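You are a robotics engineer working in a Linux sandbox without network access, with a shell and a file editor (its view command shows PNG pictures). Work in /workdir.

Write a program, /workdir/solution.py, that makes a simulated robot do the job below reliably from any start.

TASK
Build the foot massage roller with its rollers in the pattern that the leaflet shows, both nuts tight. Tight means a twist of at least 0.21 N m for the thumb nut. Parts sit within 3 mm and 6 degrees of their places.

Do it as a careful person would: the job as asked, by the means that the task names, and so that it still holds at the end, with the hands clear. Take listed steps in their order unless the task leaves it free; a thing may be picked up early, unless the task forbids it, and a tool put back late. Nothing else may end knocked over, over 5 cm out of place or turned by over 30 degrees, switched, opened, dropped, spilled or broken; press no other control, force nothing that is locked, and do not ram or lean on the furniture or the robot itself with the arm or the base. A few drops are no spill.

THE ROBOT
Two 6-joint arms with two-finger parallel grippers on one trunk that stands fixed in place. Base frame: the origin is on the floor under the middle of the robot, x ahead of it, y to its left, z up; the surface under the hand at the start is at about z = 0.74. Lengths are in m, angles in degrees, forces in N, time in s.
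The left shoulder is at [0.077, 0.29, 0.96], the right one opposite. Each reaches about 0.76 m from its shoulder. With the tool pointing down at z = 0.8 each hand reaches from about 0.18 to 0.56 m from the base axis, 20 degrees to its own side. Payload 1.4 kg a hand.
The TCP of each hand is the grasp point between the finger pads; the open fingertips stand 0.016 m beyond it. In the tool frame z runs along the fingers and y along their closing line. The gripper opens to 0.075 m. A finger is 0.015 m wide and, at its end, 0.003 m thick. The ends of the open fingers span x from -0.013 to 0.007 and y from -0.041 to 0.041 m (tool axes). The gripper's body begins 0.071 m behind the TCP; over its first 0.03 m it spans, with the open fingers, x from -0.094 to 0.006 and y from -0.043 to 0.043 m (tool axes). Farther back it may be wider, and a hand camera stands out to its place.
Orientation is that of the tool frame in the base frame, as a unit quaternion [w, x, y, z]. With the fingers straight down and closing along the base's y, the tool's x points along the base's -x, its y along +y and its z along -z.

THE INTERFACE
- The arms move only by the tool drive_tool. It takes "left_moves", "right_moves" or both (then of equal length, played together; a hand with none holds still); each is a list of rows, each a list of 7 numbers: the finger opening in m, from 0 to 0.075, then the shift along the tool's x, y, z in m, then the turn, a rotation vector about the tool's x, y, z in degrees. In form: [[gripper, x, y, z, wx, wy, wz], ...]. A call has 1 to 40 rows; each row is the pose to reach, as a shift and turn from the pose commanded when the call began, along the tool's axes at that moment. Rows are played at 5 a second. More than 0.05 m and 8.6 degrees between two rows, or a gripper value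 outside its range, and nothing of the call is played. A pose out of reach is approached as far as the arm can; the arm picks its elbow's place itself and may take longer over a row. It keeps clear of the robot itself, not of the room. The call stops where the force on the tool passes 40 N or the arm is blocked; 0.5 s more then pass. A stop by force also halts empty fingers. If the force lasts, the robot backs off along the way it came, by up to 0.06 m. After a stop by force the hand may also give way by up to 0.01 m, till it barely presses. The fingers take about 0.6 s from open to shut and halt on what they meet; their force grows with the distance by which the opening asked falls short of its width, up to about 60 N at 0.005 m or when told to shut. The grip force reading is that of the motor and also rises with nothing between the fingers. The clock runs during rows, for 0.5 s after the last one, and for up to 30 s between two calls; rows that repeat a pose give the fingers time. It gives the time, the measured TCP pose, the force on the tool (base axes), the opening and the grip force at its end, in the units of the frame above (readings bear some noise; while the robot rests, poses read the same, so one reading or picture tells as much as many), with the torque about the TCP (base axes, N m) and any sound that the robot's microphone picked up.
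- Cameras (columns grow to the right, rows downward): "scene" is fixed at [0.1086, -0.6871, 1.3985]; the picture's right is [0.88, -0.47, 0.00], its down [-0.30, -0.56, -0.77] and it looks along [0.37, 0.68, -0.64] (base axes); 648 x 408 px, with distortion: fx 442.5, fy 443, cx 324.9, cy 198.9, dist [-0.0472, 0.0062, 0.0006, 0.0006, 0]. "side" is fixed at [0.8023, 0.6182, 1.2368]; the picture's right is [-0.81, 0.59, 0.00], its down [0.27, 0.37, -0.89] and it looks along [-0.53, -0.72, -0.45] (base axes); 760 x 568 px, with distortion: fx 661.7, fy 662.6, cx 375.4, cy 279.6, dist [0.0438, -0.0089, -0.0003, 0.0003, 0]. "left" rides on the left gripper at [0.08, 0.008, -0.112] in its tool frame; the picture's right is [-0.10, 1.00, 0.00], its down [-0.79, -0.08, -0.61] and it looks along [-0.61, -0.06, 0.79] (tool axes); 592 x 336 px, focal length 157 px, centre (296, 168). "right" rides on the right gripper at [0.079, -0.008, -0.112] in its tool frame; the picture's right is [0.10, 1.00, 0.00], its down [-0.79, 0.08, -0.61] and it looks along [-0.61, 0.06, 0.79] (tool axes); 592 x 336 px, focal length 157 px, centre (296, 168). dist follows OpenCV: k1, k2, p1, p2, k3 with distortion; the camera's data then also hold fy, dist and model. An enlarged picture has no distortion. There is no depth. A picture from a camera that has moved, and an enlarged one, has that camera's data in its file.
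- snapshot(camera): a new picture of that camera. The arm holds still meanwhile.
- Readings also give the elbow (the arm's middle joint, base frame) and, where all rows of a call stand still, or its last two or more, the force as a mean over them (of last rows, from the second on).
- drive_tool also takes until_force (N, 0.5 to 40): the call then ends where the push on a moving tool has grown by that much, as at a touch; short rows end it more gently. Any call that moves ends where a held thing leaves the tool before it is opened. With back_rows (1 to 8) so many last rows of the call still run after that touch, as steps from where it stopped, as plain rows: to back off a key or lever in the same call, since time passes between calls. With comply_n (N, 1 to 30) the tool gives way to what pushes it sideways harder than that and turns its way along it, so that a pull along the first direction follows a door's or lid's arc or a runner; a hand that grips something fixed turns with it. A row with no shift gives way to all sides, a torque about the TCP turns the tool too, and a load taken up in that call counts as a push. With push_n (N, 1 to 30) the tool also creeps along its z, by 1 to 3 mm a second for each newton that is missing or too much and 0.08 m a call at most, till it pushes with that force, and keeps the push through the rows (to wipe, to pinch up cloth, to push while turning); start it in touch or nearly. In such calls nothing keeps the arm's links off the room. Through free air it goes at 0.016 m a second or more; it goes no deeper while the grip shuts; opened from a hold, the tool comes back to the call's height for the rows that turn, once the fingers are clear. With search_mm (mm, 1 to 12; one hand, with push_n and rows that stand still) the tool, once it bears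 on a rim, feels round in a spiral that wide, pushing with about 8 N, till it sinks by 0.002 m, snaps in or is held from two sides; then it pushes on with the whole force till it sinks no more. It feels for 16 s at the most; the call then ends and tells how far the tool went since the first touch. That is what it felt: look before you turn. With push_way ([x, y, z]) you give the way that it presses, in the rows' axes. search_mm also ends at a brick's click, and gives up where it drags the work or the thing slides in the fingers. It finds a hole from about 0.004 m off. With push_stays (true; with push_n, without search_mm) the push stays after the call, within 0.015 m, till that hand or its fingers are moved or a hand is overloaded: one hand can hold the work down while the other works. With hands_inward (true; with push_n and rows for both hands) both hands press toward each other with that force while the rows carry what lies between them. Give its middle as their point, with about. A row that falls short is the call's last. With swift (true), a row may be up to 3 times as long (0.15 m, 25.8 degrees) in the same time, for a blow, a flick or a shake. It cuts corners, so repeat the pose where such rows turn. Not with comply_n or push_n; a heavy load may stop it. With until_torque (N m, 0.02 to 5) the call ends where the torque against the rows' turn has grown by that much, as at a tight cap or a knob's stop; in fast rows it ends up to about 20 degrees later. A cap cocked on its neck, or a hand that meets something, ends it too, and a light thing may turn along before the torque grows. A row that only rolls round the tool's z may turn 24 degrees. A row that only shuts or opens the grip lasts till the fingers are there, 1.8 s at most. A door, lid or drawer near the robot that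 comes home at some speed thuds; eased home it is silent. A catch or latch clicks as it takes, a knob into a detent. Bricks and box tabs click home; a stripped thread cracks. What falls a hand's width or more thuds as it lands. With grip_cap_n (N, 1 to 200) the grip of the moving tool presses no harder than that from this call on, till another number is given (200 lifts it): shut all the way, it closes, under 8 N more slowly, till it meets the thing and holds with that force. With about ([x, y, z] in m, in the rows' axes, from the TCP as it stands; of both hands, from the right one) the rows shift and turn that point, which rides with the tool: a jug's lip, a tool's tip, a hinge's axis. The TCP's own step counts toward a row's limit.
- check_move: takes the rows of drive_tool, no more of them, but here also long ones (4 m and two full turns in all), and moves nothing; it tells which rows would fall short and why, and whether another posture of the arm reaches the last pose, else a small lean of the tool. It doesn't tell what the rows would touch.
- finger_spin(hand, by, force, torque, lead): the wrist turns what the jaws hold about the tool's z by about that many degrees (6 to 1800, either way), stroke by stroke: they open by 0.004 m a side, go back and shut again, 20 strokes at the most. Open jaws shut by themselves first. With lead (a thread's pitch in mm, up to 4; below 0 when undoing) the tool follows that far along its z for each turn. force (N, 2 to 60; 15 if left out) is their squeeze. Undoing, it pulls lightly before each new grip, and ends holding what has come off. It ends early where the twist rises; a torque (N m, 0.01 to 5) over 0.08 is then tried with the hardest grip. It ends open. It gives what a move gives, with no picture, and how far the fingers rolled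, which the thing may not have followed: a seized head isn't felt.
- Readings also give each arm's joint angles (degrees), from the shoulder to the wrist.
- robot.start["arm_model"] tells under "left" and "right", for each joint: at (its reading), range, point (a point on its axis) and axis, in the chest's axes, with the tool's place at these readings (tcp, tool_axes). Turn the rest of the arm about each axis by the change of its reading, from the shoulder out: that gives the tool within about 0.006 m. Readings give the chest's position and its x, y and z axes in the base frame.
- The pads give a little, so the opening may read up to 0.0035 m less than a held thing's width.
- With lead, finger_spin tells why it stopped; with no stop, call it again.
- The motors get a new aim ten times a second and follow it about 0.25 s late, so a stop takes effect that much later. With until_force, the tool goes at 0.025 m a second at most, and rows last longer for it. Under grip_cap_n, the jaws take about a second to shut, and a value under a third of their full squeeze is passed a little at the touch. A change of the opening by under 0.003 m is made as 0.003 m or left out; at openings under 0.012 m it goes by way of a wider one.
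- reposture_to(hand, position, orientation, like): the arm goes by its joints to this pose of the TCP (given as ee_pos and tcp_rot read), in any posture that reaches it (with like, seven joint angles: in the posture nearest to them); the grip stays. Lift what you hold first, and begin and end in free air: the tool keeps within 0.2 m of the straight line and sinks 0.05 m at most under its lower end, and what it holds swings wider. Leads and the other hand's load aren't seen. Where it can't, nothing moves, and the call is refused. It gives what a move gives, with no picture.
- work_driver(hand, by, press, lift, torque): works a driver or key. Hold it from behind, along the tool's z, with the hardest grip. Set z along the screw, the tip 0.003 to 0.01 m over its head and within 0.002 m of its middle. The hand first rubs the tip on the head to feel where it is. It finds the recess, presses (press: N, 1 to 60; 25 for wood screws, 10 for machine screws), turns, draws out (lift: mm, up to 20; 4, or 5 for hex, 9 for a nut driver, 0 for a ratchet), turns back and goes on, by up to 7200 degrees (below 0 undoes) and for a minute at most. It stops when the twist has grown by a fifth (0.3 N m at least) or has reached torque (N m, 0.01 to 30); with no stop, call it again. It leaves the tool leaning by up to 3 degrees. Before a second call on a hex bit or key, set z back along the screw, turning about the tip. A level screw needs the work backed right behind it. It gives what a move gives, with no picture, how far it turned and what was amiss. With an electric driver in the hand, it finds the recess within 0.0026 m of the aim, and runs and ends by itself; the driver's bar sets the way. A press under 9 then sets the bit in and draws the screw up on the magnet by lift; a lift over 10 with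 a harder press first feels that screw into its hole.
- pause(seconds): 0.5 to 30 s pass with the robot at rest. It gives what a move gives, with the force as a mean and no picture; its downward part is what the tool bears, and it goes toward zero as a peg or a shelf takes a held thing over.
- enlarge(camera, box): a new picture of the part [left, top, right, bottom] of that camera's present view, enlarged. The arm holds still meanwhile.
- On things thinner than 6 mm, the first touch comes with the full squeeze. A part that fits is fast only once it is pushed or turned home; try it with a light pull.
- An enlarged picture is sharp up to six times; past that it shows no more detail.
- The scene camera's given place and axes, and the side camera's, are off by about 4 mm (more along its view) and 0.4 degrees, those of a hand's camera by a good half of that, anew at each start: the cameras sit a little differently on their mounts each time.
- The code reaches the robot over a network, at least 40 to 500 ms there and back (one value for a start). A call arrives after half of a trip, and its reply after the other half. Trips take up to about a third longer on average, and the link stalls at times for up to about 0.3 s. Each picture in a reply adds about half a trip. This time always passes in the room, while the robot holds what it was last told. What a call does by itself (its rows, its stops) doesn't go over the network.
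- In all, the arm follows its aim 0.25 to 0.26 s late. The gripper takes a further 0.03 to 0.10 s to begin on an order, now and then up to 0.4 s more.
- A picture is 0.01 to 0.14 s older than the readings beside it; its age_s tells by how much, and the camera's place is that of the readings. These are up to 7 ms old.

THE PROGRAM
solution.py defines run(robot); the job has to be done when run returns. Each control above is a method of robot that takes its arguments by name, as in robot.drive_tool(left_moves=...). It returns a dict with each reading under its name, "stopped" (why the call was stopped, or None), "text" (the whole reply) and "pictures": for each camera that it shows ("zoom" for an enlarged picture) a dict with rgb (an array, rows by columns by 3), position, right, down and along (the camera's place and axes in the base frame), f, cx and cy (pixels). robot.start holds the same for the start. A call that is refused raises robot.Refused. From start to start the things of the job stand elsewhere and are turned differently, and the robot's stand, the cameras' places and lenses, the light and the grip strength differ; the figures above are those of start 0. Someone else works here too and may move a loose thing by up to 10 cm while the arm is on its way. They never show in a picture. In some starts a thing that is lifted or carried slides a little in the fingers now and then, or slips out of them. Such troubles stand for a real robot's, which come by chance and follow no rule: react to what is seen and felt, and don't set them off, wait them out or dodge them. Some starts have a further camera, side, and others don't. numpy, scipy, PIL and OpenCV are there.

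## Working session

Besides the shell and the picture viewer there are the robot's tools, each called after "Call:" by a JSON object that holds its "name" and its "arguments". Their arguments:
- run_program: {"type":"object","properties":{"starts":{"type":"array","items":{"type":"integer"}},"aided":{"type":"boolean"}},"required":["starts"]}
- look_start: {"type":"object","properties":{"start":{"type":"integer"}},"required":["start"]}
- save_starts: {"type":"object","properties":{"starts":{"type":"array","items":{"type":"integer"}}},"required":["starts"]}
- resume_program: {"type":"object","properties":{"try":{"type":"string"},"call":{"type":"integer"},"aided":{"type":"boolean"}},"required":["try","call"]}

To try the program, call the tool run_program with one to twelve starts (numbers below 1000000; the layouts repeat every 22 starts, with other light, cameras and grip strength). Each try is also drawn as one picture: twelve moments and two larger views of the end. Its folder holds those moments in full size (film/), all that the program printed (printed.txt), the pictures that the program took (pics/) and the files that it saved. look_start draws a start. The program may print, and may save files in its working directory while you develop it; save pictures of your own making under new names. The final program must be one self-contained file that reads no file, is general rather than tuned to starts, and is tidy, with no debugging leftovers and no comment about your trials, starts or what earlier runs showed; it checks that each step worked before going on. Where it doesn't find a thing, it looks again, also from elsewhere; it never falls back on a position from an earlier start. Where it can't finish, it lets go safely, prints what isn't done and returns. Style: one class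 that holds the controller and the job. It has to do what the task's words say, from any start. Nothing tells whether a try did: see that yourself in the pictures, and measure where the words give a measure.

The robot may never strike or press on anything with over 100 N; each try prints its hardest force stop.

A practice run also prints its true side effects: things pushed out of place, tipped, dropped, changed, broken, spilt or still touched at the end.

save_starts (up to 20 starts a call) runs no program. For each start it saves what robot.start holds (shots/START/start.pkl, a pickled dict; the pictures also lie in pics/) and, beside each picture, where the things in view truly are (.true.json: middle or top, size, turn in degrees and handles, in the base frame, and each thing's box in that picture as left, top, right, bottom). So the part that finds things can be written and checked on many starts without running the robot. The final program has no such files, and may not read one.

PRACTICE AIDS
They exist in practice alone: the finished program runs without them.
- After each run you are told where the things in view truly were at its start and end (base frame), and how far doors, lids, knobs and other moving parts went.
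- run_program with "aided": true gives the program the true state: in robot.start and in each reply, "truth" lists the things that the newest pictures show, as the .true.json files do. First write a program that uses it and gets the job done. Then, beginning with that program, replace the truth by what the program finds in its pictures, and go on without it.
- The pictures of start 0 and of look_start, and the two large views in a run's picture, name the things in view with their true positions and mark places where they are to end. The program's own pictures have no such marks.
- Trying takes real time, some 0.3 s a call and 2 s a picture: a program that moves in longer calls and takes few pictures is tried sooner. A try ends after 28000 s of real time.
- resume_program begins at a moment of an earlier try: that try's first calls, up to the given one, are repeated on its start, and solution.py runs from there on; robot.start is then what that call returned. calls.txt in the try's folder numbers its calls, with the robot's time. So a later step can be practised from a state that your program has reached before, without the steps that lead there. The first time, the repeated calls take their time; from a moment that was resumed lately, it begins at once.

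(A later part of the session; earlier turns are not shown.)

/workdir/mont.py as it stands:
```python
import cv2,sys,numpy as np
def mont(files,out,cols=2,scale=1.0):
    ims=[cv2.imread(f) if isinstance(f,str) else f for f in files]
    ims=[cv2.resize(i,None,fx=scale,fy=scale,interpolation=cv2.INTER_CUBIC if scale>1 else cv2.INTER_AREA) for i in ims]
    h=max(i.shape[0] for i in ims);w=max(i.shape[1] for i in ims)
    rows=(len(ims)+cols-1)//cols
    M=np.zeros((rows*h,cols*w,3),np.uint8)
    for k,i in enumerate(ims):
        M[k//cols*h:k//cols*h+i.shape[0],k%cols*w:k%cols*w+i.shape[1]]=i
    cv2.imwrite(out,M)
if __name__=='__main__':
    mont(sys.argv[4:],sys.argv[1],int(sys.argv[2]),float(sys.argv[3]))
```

View /workdir/tmp/m1.png

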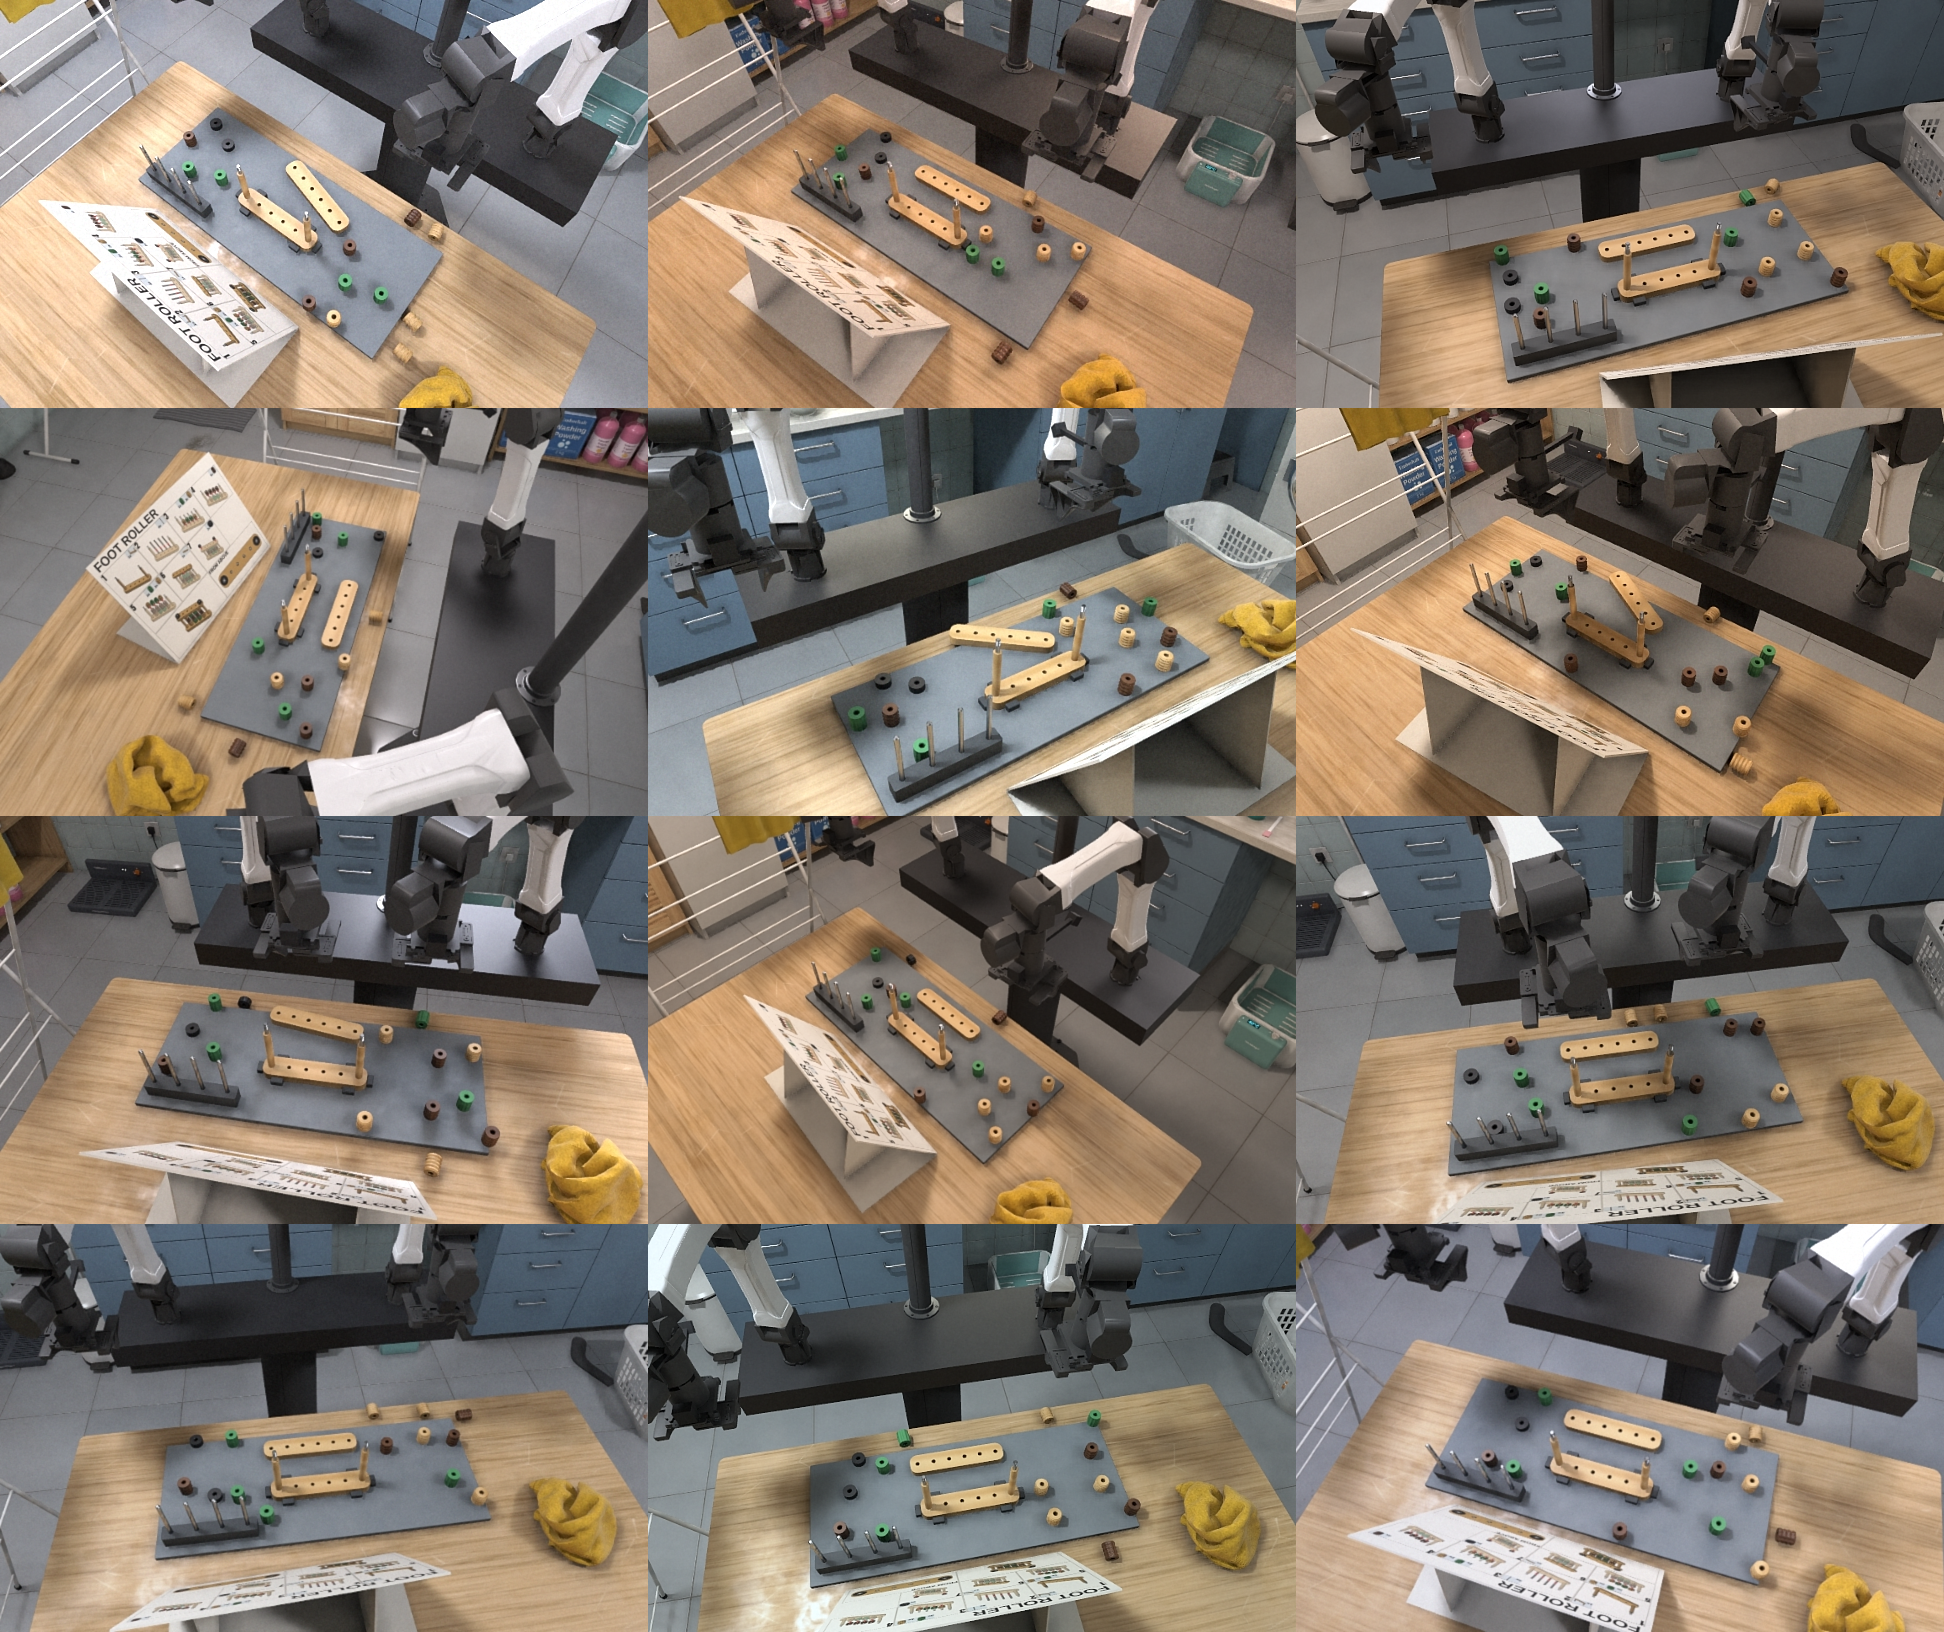

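```bash
cd /workdir; cat > solution.py <<'E'
import time
def run(robot):
    for cam,box in [('scene',[335,35,550,250]),('scene',[350,50,460,160]),('scene',[430,70,540,180]),('scene',[345,110,455,220]),('side',[220,230,410,390]),('side',[120,195,310,335]),('side',[260,370,430,540]),('scene',[250,135,380,280]),('right',[200,90,400,230])]:
        t=time.time()
        r=robot.enlarge(camera=cam,box=box)
        p=r['pictures']['zoom']
        print(time.time()-t,r['text'],{k:(v.shape if k=='rgb' else v) for k,v in p.items()})
    r=robot.snapshot(camera='left')
    print(r.keys(),r['text'])
    r=robot.drive_tool(left_moves=[[0.075,0,0,0.01,0,0,0]])
    print(r.keys(),r['text'],r['pictures'].keys())
    r=robot.pause(seconds=0.5)
    print(r.keys(),r['text'],r['pictures'].keys())
    r=robot.check_move(left_moves=[[0.075,-0.5,0,0.01,0,0,0]])
    print(r)
    r=robot.check_move(left_moves=[[0.075,-0.05,0,0.01,0,0,0]])
    print(r)
    print(dir(robot))
E
```

```text
(no output)
```

Call:
{"name": "run_program", "arguments": {"starts": [0], "aided": true}}

```text
start 0: the program ran to its end; ended at 6 s after 14 calls; force stops 0; side effects: none; picture: runs/003_start0/film.png
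truly, at the start (base frame, m): roller axle middle [0.53, -0.22, 0.814], turned -90.0 degrees; roller axle middle [0.53, -0.268, 0.814], turned -90.0 degrees; roller axle middle [0.53, -0.316, 0.814], turned -90.0 degrees; roller axle middle [0.53, -0.364, 0.814], turned -90.0 degrees; ribbed roller middle [0.478, 0.2, 0.768], turned 120.0 degrees; fluted roller middle [0.299, 0.296, 0.754], turned -176.0 degrees; fluted roller middle [0.333, -0.257, 0.768], turned 62.0 degrees; ribbed roller middle [0.522, 0.054, 0.768], turned -93.0 degrees; knobbly roller middle [0.344, 0.223, 0.768], turned -3.0 degrees; knobbly roller middle [0.392, 0.073, 0.768], turned 34.0 degrees; knobbly roller middle [0.386, -0.361, 0.768], turned 177.0 degrees; knobbly roller middle [0.591, 0.201, 0.754], turned -93.0 degrees; ribbed roller middle [0.34, 0.158, 0.768], turned -90.0 degrees; fluted roller middle [0.503, 0.247, 0.768], turned -5.0 degrees; fluted roller middle [0.45, -0.236, 0.768], turned -90.0 degrees; ribbed roller middle [0.522, 0.102, 0.768], turned -12.0 degrees
truly, at the end (base frame, m): roller axle middle [0.53, -0.22, 0.814], turned -90.0 degrees; roller axle middle [0.53, -0.268, 0.814], turned -90.0 degrees; roller axle middle [0.53, -0.316, 0.814], turned -90.0 degrees; roller axle middle [0.53, -0.364, 0.814], turned -90.0 degrees; ribbed roller middle [0.478, 0.2, 0.768], turned 120.0 degrees; fluted roller middle [0.299, 0.296, 0.754], turned -176.0 degrees; fluted roller middle [0.333, -0.257, 0.768], turned 62.0 degrees; ribbed roller middle [0.522, 0.054, 0.768], turned -93.0 degrees; knobbly roller middle [0.344, 0.223, 0.768], turned -3.0 degrees; knobbly roller middle [0.392, 0.073, 0.768], turned 34.0 degrees; knobbly roller middle [0.386, -0.361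, 0.768], turned 177.0 degrees; knobbly roller middle [0.591, 0.201, 0.754], turned -93.0 degrees; ribbed roller middle [0.34, 0.158, 0.768], turned -90.0 degrees; fluted roller middle [0.503, 0.247, 0.768], turned -5.0 degrees; fluted roller middle [0.45, -0.236, 0.768], turned -90.0 degrees; ribbed roller middle [0.522, 0.102, 0.768], turned -12.0 degrees
316, 0.814], 'size': [0.008, 0.008, 0.124], 'yaw': -90.0, 'tilt': 0, 'foot_top_z': [0.752, 0.876]}, {'name': 'roller axle', 'centre': [0.53, -0.364, 0.814], 'size': [0.008, 0.008, 0.124], 'yaw': -90.0, 'tilt': 0, 'foot_top_z': [0.752, 0.876]}, {'name': 'ribbed roller', 'centre': [0.478, 0.2, 0.768], 'size': [0.028, 0.028, 0.032], 'yaw': 120.0, 'tilt': 0, 'foot_top_z': [0.752, 0.784]}, {'name': 'fluted roller', 'centre': [0.299, 0.296, 0.754], 'size': [0.028, 0.028, 0.032], 'yaw': -176.0, 'tilt': 90, 'foot_top_z': [0.736, 0.771]}, {'name': 'fluted roller', 'centre': [0.333, -0.257, 0.768], 'size': [0.028, 0.028, 0.032], 'yaw': 62.0, 'tilt': 0, 'foot_top_z': [0.752, 0.784]}, {'name': 'ribbed roller', 'centre': [0.522, 0.054, 0.768], 'size': [0.028, 0.028, 0.032], 'yaw': -93.0, 'tilt': 0, 'foot_top_z': [0.752, 0.784]}, {'name': 'knobbly roller', 'centre': [0.344, 0.223, 0.768], 'size': [0.028, 0.028, 0.032], 'yaw': -3.0, 'tilt': 0, 'foot_top_z': [0.752, 0.784]}, {'name': 'knobbly roller', 'centre': [0.392, 0.073, 0.768], 'size': [0.028, 0.028, 0.032], 'yaw': 34.0, 'tilt': 0, 'foot_top_z': [0.752, 0.784]}, {'name': 'knobbly roller', 'centre': [0.386, -0.361, 0.768], 'size': [0.028, 0.028, 0.032], 'yaw': 177.0, 'tilt': 0, 'foot_top_z': [0.752, 0.784]}, {'name': 'knobbly roller', 'centre': [0.591, 0.201, 0.754], 'size': [0.028, 0.028, 0.032], 'yaw': -93.0, 'tilt': 90, 'foot_top_z': [0.735, 0.773]}, {'name': 'ribbed roller',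 'centre': [0.34, 0.158, 0.768], 'size': [0.028, 0.028, 0.032], 'yaw': -90.0, 'tilt': 0, 'foot_top_z': [0.752, 0.784]}, {'name': 'fluted roller', 'centre': [0.503, 0.247, 0.768], 'size': [0.028, 0.028, 0.032], 'yaw': -5.0, 'tilt': 0, 'foot_top_z': [0.752, 0.784]}, {'name': 'fluted roller', 'centre': [0.45, -0.236, 0.768], 'size': [0.028, 0.028, 0.032], 'yaw': -90.0, 'tilt': 0, 'foot_top_z': [0.752, 0.784]}, {'name': 'ribbed roller', 'centre': [0.522, 0.102, 0.768], 'size': [0.028, 0.028, 0.032], 'yaw': -12.0, 'tilt': 0, 'foot_top_z': [0.752, 0.784]}], 'pictures': {}}
['Refused', '__class__', '__copy__', '__deepcopy__', '__delattr__', '__dict__', '__dir__', '__doc__', '__eq__', '__firstlineno__', '__format__', '__ge__', '__getattr__', '__getattribute__', '__getstate__', '__gt__', '__hash__', '__init__', '__init_subclass__', '__le__', '__lt__', '__module__', '__ne__', '__new__', '__reduce__', '__reduce_ex__', '__repr__', '__setattr__', '__sizeof__', '__static_attributes__', '__str__', '__subclasshook__', '__weakref__', '_answer', '_n', 'start']
```

```bash
cd /workdir; ls -R runs/003_start0; cut -c1-700 runs/003_start0/printed.txt | head -120; cat runs/003_start0/calls.txt
```

```text
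runs/003_start0:
calls.txt
film
film.png
pics
printed.txt
solution.py

runs/003_start0/film:
00_0s.png
01_0s.png
02_0s.png
03_6s.png
04_6s.png
05_6s.png
06_6s.png
07_6s.png
08_6s.png
09_6s.png
10_6s.png
11_6s.png

runs/003_start0/pics:
000_left.json
000_left.png
000_right.json
000_right.png
000_scene.json
000_scene.png
000_side.json
000_side.png
001_zoom.json
001_zoom.png
002_zoom.json
002_zoom.png
003_zoom.json
003_zoom.png
004_zoom.json
004_zoom.png
005_zoom.json
005_zoom.png
006_zoom.json
006_zoom.png
007_zoom.json
007_zoom.png
008_zoom.json
008_zoom.png
009_zoom.json
009_zoom.png
010_left.json
010_left.png
0.5941352844238281 1.88 times; it has an f, cx and cy of its own {'position': array([ 0.1086, -0.6871,  1.3985]), 'right': array([ 0.8801, -0.4748,  0.    ]), 'down': array([-0.3018, -0.5593, -0.7721]), 'along': array([ 0.3666,  0.6795, -0.6355]), 'f': 831.8, 'cx': 99.0, 'cy': 313.6, 'age_s': 0.109, 'rgb': (411, 648, 3)}
0.5409801006317139 3.69 times; it has an f, cx and cy of its own {'position': array([ 0.1086, -0.6871,  1.3985]), 'right': array([ 0.8801, -0.4748,  0.    ]), 'down': array([-0.3018, -0.5593, -0.7721]), 'along': array([ 0.3666,  0.6795, -0.6355]), 'f': 1631.7, 'cx': 26.1, 'cy': 553.9, 'age_s': 0.103, 'rgb': (411, 648, 3)}
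0.5141181945800781 3.67 times; it has an f, cx and cy of its own {'position': array([ 0.1086, -0.6871,  1.3985]), 'right': array([ 0.8801, -0.4748,  0.    ]), 'down': array([-0.3018, -0.5593, -0.7721]), 'along': array([ 0.3666,  0.6795, -0.6355]), 'f': 1624.3, 'cx': -270.0, 'cy': 480.0, 'age_s': 0.12, 'rgb': (411, 648, 3)}
0.5025534629821777 3.72 times; it has an f, cx and cy of its own {'position': array([ 0.1086, -0.6871,  1.3985]), 'right': array([ 0.8801, -0.4748,  0.    ]), 'down': array([-0.3018, -0.5593, -0.7721]), 'along': array([ 0.3666,  0.6795, -0.6355]), 'f': 1644.3, 'cx': 43.5, 'cy': 331.9, 'age_s': 0.117, 'rgb': (411, 648, 3)}
0.8776350021362305 3.56 times; it has an f, cx and cy of its own {'position': array([0.8023, 0.6182, 1.2368]), 'right': array([-0.8065,  0.5913,  0.    ]), 'down': array([ 0.2686,  0.3664, -0.8909]), 'along': array([-0.5267, -0.7185, -0.4543]), 'f': 2355.8, 'cx': 594.4, 'cy': 176.2, 'age_s': 0.104, 'rgb': (568, 760, 3)}
0.7167577743530273 4.03 times; it has an f, cx and cy of its own {'position': array([0.8023, 0.6182, 1.2368]), 'right': array([-0.8065,  0.5913,  0.    ]), 'down': array([ 0.2686,  0.3664, -0.8909]), 'along': array([-0.5267, -0.7185, -0.4543]), 'f': 2666.9, 'cx': 1023.2, 'cy': 342.7, 'age_s': 0.101, 'rgb': (568, 760, 3)}
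0.6505074501037598 3.38 times; it has an f, cx and cy of its own {'position': array([0.8023, 0.6182, 1.2368]), 'right': array([-0.8065,  0.5913,  0.    ]), 'down': array([ 0.2686,  0.3664, -0.8909]), 'along': array([-0.5267, -0.7185, -0.4543]), 'f': 2234.8, 'cx': 482.3, 'cy': -304.5, 'age_s': 0.098, 'rgb': (568, 760, 3)}
0.5423588752746582 2.83 times; it has an f, cx and cy of its own {'position': array([ 0.1086, -0.6871,  1.3985]), 'right': array([ 0.8801, -0.4748,  0.    ]), 'down': array([-0.3018, -0.5593, -0.7721]), 'along': array([ 0.3666,  0.6795, -0.6355]), 'f': 1250.6, 'cx': 352.1, 'cy': 180.9, 'age_s': 0.121, 'rgb': (411, 648, 3)}
0.436445951461792 2.40 times; it has an f, cx and cy of its own {'position': array([ 0.186 , -0.0761,  1.1255]), 'right': array([-1.036e-01,  9.946e-01, -3.000e-04]), 'down': array([0.7795, 0.0813, 0.6211]), 'along': array([ 0.6178,  0.0641, -0.7837]), 'f': 377.6, 'cx': 286.4, 'cy': 187.2, 'age_s': 0.094, 'rgb': (336, 592, 3)}
dict_keys(['stopped', 'text', 'taken', 'truth', 'pictures']) taken
dict_keys(['stopped', 'text', 'time_s', 'left_ee_pos', 'left_tcp_rot', 'left_wrist_force', 'left_wrist_torque', 'left_finger_gap', 'left_grip_force', 'left_joint angles', 'left_elbow', 'right_ee_pos', 'right_tcp_rot', 'right_wrist_force', 'right_wrist_torque', 'right_finger_gap', 'right_grip_force', 'right_joint angles', 'right_elbow', "left joints allow a turn about the tool's z of", 'chest position', 'chest axes', 'truth', 'pictures']) time_s: 4.3
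left_ee_pos: [0.3057, 0.1409, 0.975]
left_tcp_rot: [0.006, 0.001, 1.0, 0.003]
left_wrist_force: [2.6, -1.5, 2.1]
left_wrist_torque: [0.04, 0.05, -0.04]
left_finger_gap: 0.075
left_grip_force: 0.1
left_joint angles: [29.1, 12.3, 0.0, 91.9, 75.3, 90.6, 29.0]
left_elbow: [0.127, 0.2631, 1.2178]
right_ee_pos: [0.2656, -0.0673, 1.0132]
right_tcp_rot: [0.006, -0.004, 1.0, 0.0]
right_wrist_force: [-0.2, -0.7, -0.3]
right_wrist_torque: [0.01, -0.02, 0.0]
right_finger_gap: 0.075
right_grip_force: 0.0
right_joint angles: [43.2, 15.4, 0.0, 79.3, 84.7, 90.4, 42.9]
right_elbow: [0.126, -0.2379, 1.2139]
left joints allow a turn about the tool's z of: [150.0, -90.0]
chest position: [-0.0001, 0.0001, 0.96]
chest axes: [[1.0, 0.0, 0.0], [0.0, 1.0, 0.0], [0.0, 0.0, 1.0]] dict_keys([])
dict_keys(['stopped', 'text', 'time_s', 'left_ee_pos', 'left_tcp_rot', 'left_wrist_force', 'left_mean force', 'left_wrist_torque', 'left_finger_gap', 'left_grip_force', 'left_joint angles', 'left_elbow', 'right_ee_pos', 'right_tcp_rot', 'right_wrist_force', 'right_mean force', 'right_wrist_torque', 'right_finger_gap', 'right_grip_force', 'right_joint angles', 'right_elbow', 'chest position', 'chest axes', 'truth', 'pictures']) time_s: 5.6
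left_ee_pos: [0.3057, 0.141, 0.9749]
left_tcp_rot: [0.006, 0.001, 1.0, 0.003]
left_wrist_force: [1.2, -0.5, 0.7]
left_mean force: [1.35, -0.79, 1.18]
left_wrist_torque: [0.03, 0.07, 0.03]
left_finger_gap: 0.075
left_grip_force: 0.0
left_joint angles: [29.1, 12.3, 0.0, 91.9, 75.3, 90.6, 29.0]
left_elbow: [0.127, 0.2631, 1.2178]
right_ee_pos: [0.2656, -0.0673, 1.0132]
right_tcp_rot: [0.006, -0.004, 1.0, 0.0]
right_wrist_force: [0.3, -0.5, 0.2]
right_mean force: [0.03, -0.06, 0.09]
right_wrist_torque: [0.02, 0.0, -0.03]
right_finger_gap: 0.075
right_grip_force: 0.1
right_joint angles: [43.2, 15.4, 0.0, 79.3, 84.7, 90.4, 42.9]
right_elbow: [0.126, -0.2379, 1.2139]
chest position: [-0.0001, 0.0001, 0.96]
chest axes: [[1.0, 0.0, 0.0], [0.0, 1.0, 0.0], [0.0, 0.0, 1.0]] dict_keys([])
{'stopped': None, 'text': 'left hand would fall short: row 1 (row 1: joint 4 at its end (1 is at the shoulder); short by 0.376 m and 0.0 degrees; no clear posture reaches the last pose from here)', 'left hand would fall short': 'row 1 (row 1: joint 4 at its end (1 is at the shoulder); short by 0.376 m and 0.0 degrees; no clear posture reaches the last pose from here)', 'truth': [{'name': 'roller axle', 'centre': [0.53, -0.22, 0.814], 'size': [0.008, 0.008, 0.124], 'yaw': -90.0, 'tilt': 0, 'foot_top_z': [0.752, 0.876]}, {'name': 'roller axle', 'centre': [0.53, -0.268, 0.814], 'size': [0.008, 0.008, 0.124], 'yaw': -90.0, 'tilt': 0, 'foot_top_z': [0.752, 0.876]}, {'name': 'roller axle', 'centre
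{'stopped': None, 'text': 'every row is in reach', 'every row is in reach': '', 'truth': [{'name': 'roller axle', 'centre': [0.53, -0.22, 0.814], 'size': [0.008, 0.008, 0.124], 'yaw': -90.0, 'tilt': 0, 'foot_top_z': [0.752, 0.876]}, {'name': 'roller axle', 'centre': [0.53, -0.268, 0.814], 'size': [0.008, 0.008, 0.124], 'yaw': -90.0, 'tilt': 0, 'foot_top_z': [0.752, 0.876]}, {'name': 'roller axle', 'centre': [0.53, -0.316, 0.814], 'size': [0.008, 0.008, 0.124], 'yaw': -90.0, 'tilt': 0, 'foot_top_z': [0.752, 0.876]}, {'name': 'roller axle', 'centre': [0.53, -0.364, 0.814], 'size': [0.008, 0.008, 0.124], 'yaw': -90.0, 'tilt': 0, 'foot_top_z': [0.752, 0.876]}, {'name': 'ribbed roller', 'centre':
['Refused', '__class__', '__copy__', '__deepcopy__', '__delattr__', '__dict__', '__dir__', '__doc__', '__eq__', '__firstlineno__', '__format__', '__ge__', '__getattr__', '__getattribute__', '__getstate__', '__gt__', '__hash__', '__init__', '__init_subclass__', '__le__', '__lt__', '__module__', '__ne__', '__new__', '__reduce__', '__reduce_ex__', '__repr__', '__setattr__', '__sizeof__', '__static_attributes__', '__str__', '__subclasshook__', '__weakref__', '_answer', '_n', 'start']
1 0.2 s enlarge
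2 0.6 s enlarge
3 0.9 s enlarge
4 1.3 s enlarge
5 1.6 s enlarge
6 1.9 s enlarge
7 2.3 s enlarge
8 2.6 s enlarge
9 3.0 s enlarge
10 3.3 s snapshot
11 4.3 s drive_tool
12 5.6 s pause
13 5.8 s check_move
14 6.0 s check_move
```

```bash
cd /workdir; python3 mont.py tmp/m1.png 2 1.4 runs/003_start0/pics/00{1,2,3,4}_zoom.png;  python3 mont.py tmp/m2.png 2 1.0 runs/003_start0/pics/00{5,6,7,8,9}_zoom.png runs/003_start0/pics/010_left.png
```

```text
(no output)
```

View /workdir/tmp/m1.png

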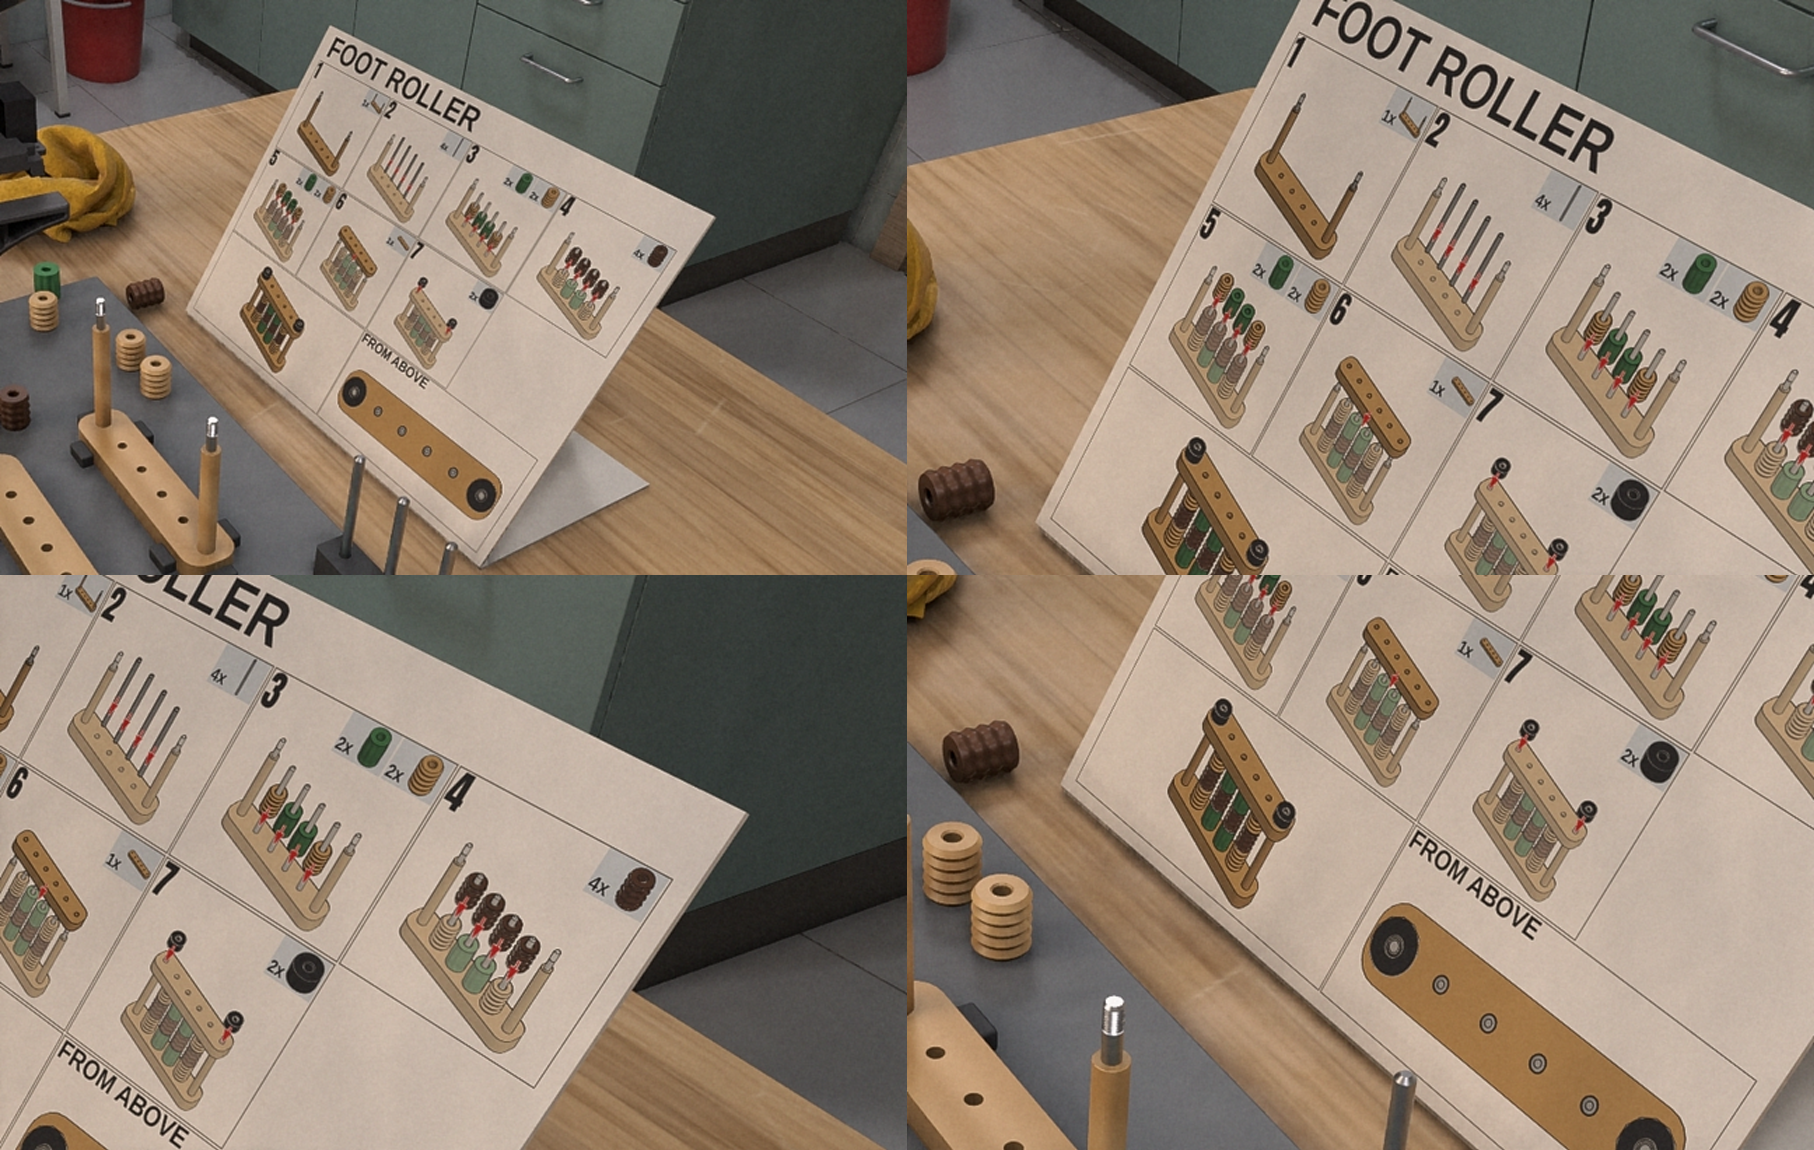

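View /workdir/tmp/m2.png

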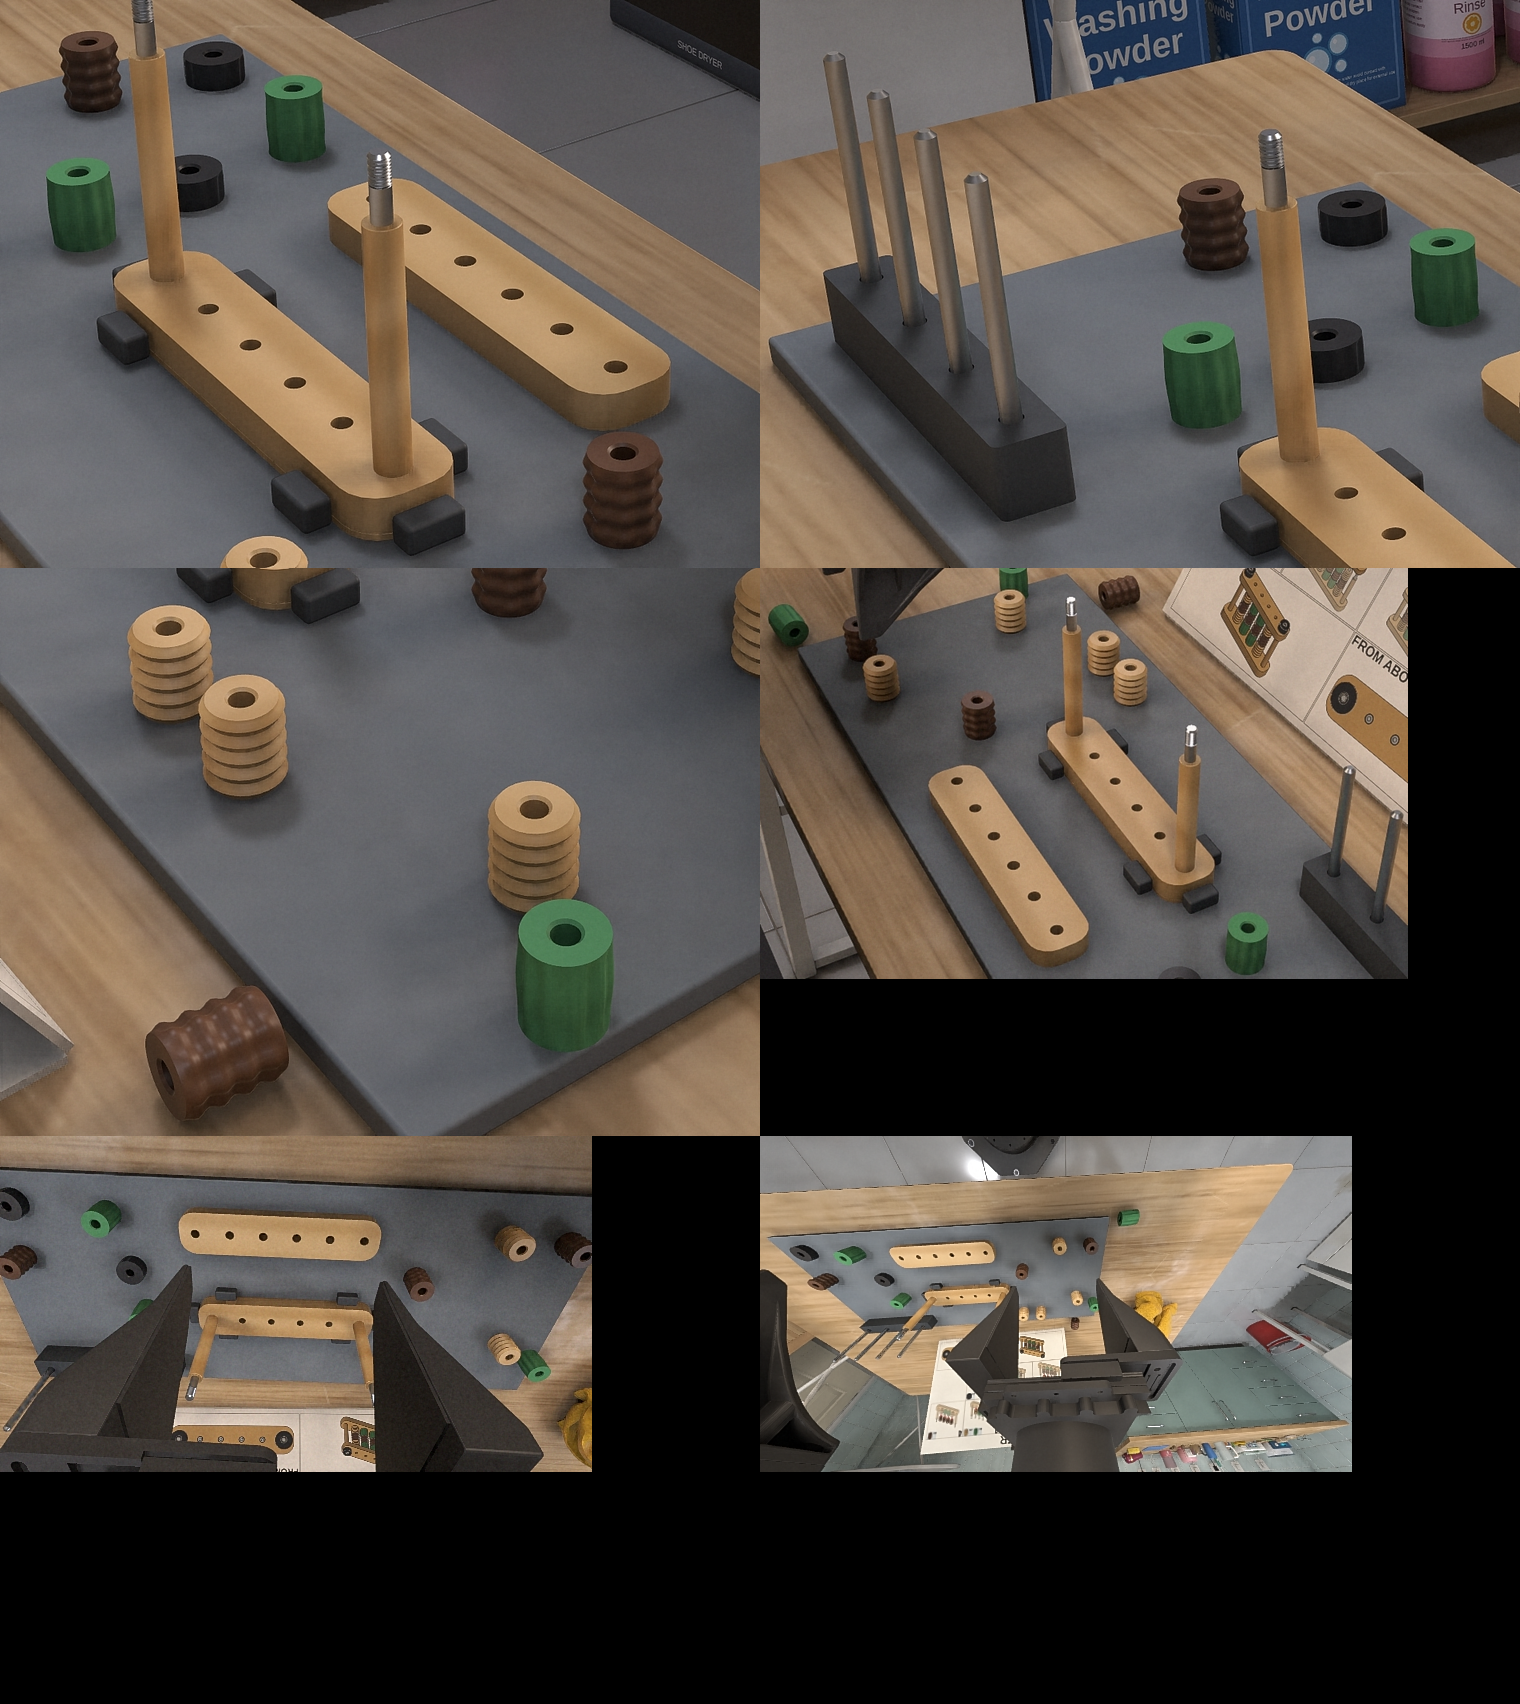

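```bash
cd /workdir; cat > tmp/k.py <<'E'
import pickle,numpy as np
from scipy.spatial.transform import Rotation as Ro
np.set_printoptions(precision=4,suppress=True,linewidth=200)
def fk_all(m,q):
    R=np.eye(3);t=np.zeros(3);P=[];A=[]
    for i in range(7):
        p=np.array(m['point'][i]);a=np.array(m['axis'][i])
        P.append(R@p+t);A.append(R@a)
        if np.linalg.norm(a)<.5: continue
        r=Ro.from_rotvec(a/np.linalg.norm(a)*np.radians(q[i]-m['at'][i])).as_matrix()
        t=t+R@(p-r@p);R=R@r
    return np.array(P),np.array(A),R@m['tcp']+t,R@np.array(m['tool_axes']).T
for s in (0,3):
  d=pickle.load(open(f'shots/{s}/start.pkl','rb'))
  for h in ('left','right'):
    m=d['arm_model'][h]
    P,A,t,R=fk_all(m,m['at'])
    qq=d[h+'_tcp_rot'];print(Ro.from_quat(qq,scalar_first=True).as_matrix().ravel(),R.ravel())
    P,A,t,R=fk_all(m,[0,0,0,90,90,90,0])
    print(h);print(np.c_[P,A]);print(t,R.ravel())
E
python3 tmp/k.py
```

```text
[-0.9999  0.004   0.014   0.004   1.      0.004  -0.014   0.004  -0.9999] [-0.9999  0.0034  0.0148  0.0035  1.      0.0042 -0.0148  0.0043 -0.9999]
left
[[ 0.06    0.3    -0.0409  0.      0.     -1.    ]
 [ 0.08    0.2999  0.      0.      1.      0.    ]
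 [ 0.08    0.2999  0.      0.      0.      0.    ]
 [ 0.08    0.2999  0.264   0.      1.      0.    ]
 [ 0.3251  0.3     0.324   0.      1.      0.    ]
 [ 0.3645  0.3     0.2501  1.      0.      0.0001]
 [ 0.325   0.3     0.2147 -0.0001  0.0001  1.    ]]
[0.281  0.3    0.0837] [-1.      0.      0.0001  0.      1.     -0.0001 -0.0001 -0.0001 -1.    ]
[-0.9999 -0.008   0.012  -0.008   1.      0.     -0.012  -0.     -0.9999] [-0.9999 -0.0063  0.0114 -0.0063  1.      0.0003 -0.0114  0.0002 -0.9999]
right
[[ 0.06   -0.3    -0.0409  0.      0.      1.    ]
 [ 0.08   -0.3     0.      0.0001  1.      0.    ]
 [ 0.08   -0.3     0.      0.      0.      0.    ]
 [ 0.08   -0.3     0.264   0.0001  1.      0.    ]
 [ 0.325  -0.3     0.3239  0.0001  1.      0.    ]
 [ 0.3645 -0.3     0.25   -1.      0.0001  0.0001]
 [ 0.325  -0.3     0.2147 -0.      0.0001 -1.    ]]
[ 0.281  -0.3     0.0837] [-1.     -0.     -0.     -0.0001  1.      0.0001  0.      0.0001 -1.    ]
[-1.      0.002   0.008   0.002   1.      0.008  -0.008   0.008  -0.9999] [-1.      0.0019  0.0089  0.002   1.      0.0067 -0.0089  0.0067 -0.9999]
left
[[ 0.06    0.3    -0.0409  0.      0.     -1.    ]
 [ 0.08    0.3    -0.      0.0001  1.      0.    ]
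 [ 0.08    0.3    -0.      0.      0.      0.    ]
 [ 0.08    0.3     0.264   0.0001  1.      0.    ]
 [ 0.325   0.3     0.3239  0.0001  1.      0.    ]
 [ 0.3645  0.3     0.25    1.     -0.0001  0.0001]
 [ 0.325   0.3     0.2146  0.     -0.0001  1.    ]]
[0.281  0.3    0.0837] [-1.      0.     -0.      0.0001  1.      0.0001 -0.      0.     -1.    ]
[-0.9999  0.0039 -0.01    0.0041  0.9998 -0.02    0.01   -0.02   -0.9998] [-0.9999  0.0029 -0.0112  0.0031  0.9998 -0.0186  0.0112 -0.0186 -0.9998]
right
[[ 0.06   -0.3    -0.0409  0.      0.      1.    ]
 [ 0.08   -0.3     0.     -0.      1.      0.    ]
 [ 0.08   -0.3     0.      0.      0.      0.    ]
 [ 0.08   -0.3     0.264  -0.      1.      0.    ]
 [ 0.325  -0.3     0.3239 -0.      1.     -0.    ]
 [ 0.3646 -0.3     0.2499 -1.     -0.      0.0001]
 [ 0.325  -0.3     0.2146 -0.     -0.0001 -1.    ]]
[ 0.2811 -0.3     0.0837] [-1.      0.     -0.      0.      1.     -0.0001  0.0001 -0.     -1.    ]
```

```bash
cd /workdir; cat > lib.py <<'E'
import math, pickle, time
import cv2
import numpy as np
from scipy.spatial.transform import Rotation

SIDE = {"left": 1.0, "right": -1.0}
FLIP = np.diag([-1.0, 1.0, -1.0])
LOW = np.radians([-148, -88, -88, -178, -88, -118])
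HIGH = np.radians([148, 118, 85, -2, 88, 118])

def rx(a):
    c, s = math.cos(a), math.sin(a)
    return np.array([[1, 0, 0], [0, c, -s], [0, s, c]])
def ry(a):
    c, s = math.cos(a), math.sin(a)
    return np.array([[c, 0, s], [0, 1, 0], [-s, 0, c]])
def rz(a):
    c, s = math.cos(a), math.sin(a)
    return np.array([[c, -s, 0], [s, c, 0], [0, 0, 1]])
def exp(v): return Rotation.from_rotvec(v).as_matrix()
def log(R): return Rotation.from_matrix(R).as_rotvec()
def attitude(yaw, tilt):
    return rz(math.radians(yaw)) @ ry(-math.radians(tilt)) @ FLIP
def fk(hand, a):
    R = rz(a[0]); p = np.array([0.06, 0.3 * SIDE[hand], 0.96]) + R @ [0.02, 0, 0]
    R = R @ ry(a[1]); p = p + R @ [0, 0, 0.264]
    R = R @ ry(a[2]); p = p + R @ [0.245, 0, 0.06]
    R = R @ ry(a[3]); p = p + R @ [0, 0, -0.074]
    R = R @ rx(a[4]) @ rz(a[5]); p = p + R @ [-0.044, 0, -0.1663]
    return p, R @ FLIP
def ik(hand, p, R):
    G = R @ FLIP
    w = p - G @ [-0.044, 0, -0.1663] - [0.06, 0.3 * SIDE[hand], 0.96]
    a0 = math.atan2(w[1], w[0])
    M = rz(-a0) @ G
    pitch = math.atan2(M[0, 2], M[2, 2])
    a4 = -math.asin(max(-1, min(1, M[1, 2])))
    a5 = math.atan2(M[1, 0], M[1, 1])
    r = math.hypot(w[0], w[1]) - 0.02 + 0.074 * math.sin(pitch)
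    h = w[2] + 0.074 * math.cos(pitch)
    d = math.hypot(r, h); l1 = 0.264; l2 = math.hypot(0.245, 0.06)
    if d >= l1 + l2 or d < 0.05: return None
    a1 = math.atan2(r, h) - math.acos((l1 * l1 + d * d - l2 * l2) / (2 * l1 * d))
    a2 = math.pi / 2 - math.acos((l1 * l1 + l2 * l2 - d * d) / (2 * l1 * l2)) + math.atan2(0.06, 0.245)
    return np.array([a0, a1, a2, pitch - a1 - a2, a4, a5])
def joints(hand, q):
    s = SIDE[hand]
    return np.radians([-s * q[0], q[1], q[3] - 90, q[4] - 90, s * (q[5] - 90), s * q[6]])
def read(r, hand):
    return np.array(r[hand + "_ee_pos"]), Rotation.from_quat(r[hand + "_tcp_rot"], scalar_first=True).as_matrix()

class Ctl:
    def __init__(s, robot):
        s.robot = robot; s.r = robot.start; s.log = []
        s.cmd = {h: read(s.r, h) for h in SIDE}
        s.gap = {h: 0.075 for h in SIDE}
        s.n = 0
    def call(s, name, **k):
        t=time.time()
        r = getattr(s.robot, name)(**k); s.n += 1
        if 'time_s' in r: s.r = r
        s.log.append(dict(n=s.n, name=name, k=k, dt=time.time()-t, r={a: b for a, b in r.items() if a != 'pictures'}, cmd=dict(s.cmd),last={a: b for a, b in s.r.items() if a not in('pictures','truth','scene','side','left','right')}))
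        return r
    def rows(s, hand, poses):
        p0, R0 = s.cmd[hand]
        return [[g] + list(R0.T @ (p - p0)) + list(np.degrees(log(R0.T @ R))) for p, R, g in poses]
    def play(s, hand, poses, **k):
        for i in range(0, len(poses), 40):
            ch = poses[i:i + 40]
            rows = s.rows(hand, ch)
            s.cmd[hand] = ch[-1][:2]; s.gap[hand] = ch[-1][2]
            r = s.call('drive_tool', **{hand + '_moves': [[float(x) for x in row] for row in rows]}, **k)
            if r['stopped']: print('STOP', r['stopped']); break
        return r
    def line(s, hand, p, R, gap=None, step=0.03, turn=7, hold=0, **k):
        p0, R0 = s.cmd[hand]; p = np.array(p, float)
        gap = s.gap[hand] if gap is None else gap
        w = log(R0.T @ R)
        n = max(1, math.ceil(max(np.linalg.norm(p - p0) / step, np.degrees(np.linalg.norm(w)) / turn)))
        poses = [(p0 + (p - p0) * i / n, R0 @ exp(w * i / n), gap) for i in range(1, n + 1)]
        return s.play(hand, poses + poses[-1:] * hold, **k)
    def save(s):
        pickle.dump(s.log, open('log.pkl', 'wb'))
E
cat > e1.py <<'E'
def run(robot):
    t0=time.time()
    c=Ctl(robot)
    T=robot.start['truth']
    ax=[t['centre'] for t in T if 'axle' in t['name']]
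    x0,y0=ax[0][0],max(a[1] for a in ax)
    c.line('left',[0.28,0.35,1.0],attitude(0,0))
    c.line('right',[x0-0.05,y0+0.12,1.08],attitude(10,45))
    c.call('snapshot',camera='right')
    c.call('enlarge',camera='right',box=[150,0,450,170])
    c.call('snapshot',camera='scene')
    print(time.time()-t0,[round(l['dt'],2) for l in c.log],time.time())
    c.save()
E
cat lib.py e1.py > solution.py
python3 -c "
from lib import *
d=pickle.load(open('shots/3/start.pkl','rb'))
for h in SIDE:
    a=joints(h,d[h+'_joint angles']);print(fk(h,a)[0],read(d,h)[0],np.degrees(a),np.degrees(ik(h,*read(d,h))))
a=np.array([.3,.5,-.2,-1,.6,1.2]);print(ik('left',*fk('left',a)))
"
```

```text
[0.33934147 0.20581275 0.98255893] [0.3392 0.2057 0.9825] [-16.5  13.8  -1.6 -12.6   0.5  16.4] [-16.56169919  13.86217609  -1.65276296 -12.51868364   0.56968828
  16.44557012]
[ 0.26674589 -0.45404454  0.97958797] [ 0.2664 -0.4542  0.9796] [-30.9   4.8   9.8 -14.6  -1.2  30.8] [-30.93332829   4.67758116   9.92381061 -14.69643132  -1.27758711
  30.70520512]
[ 0.3  0.5 -0.2 -1.   0.6  1.2]
```

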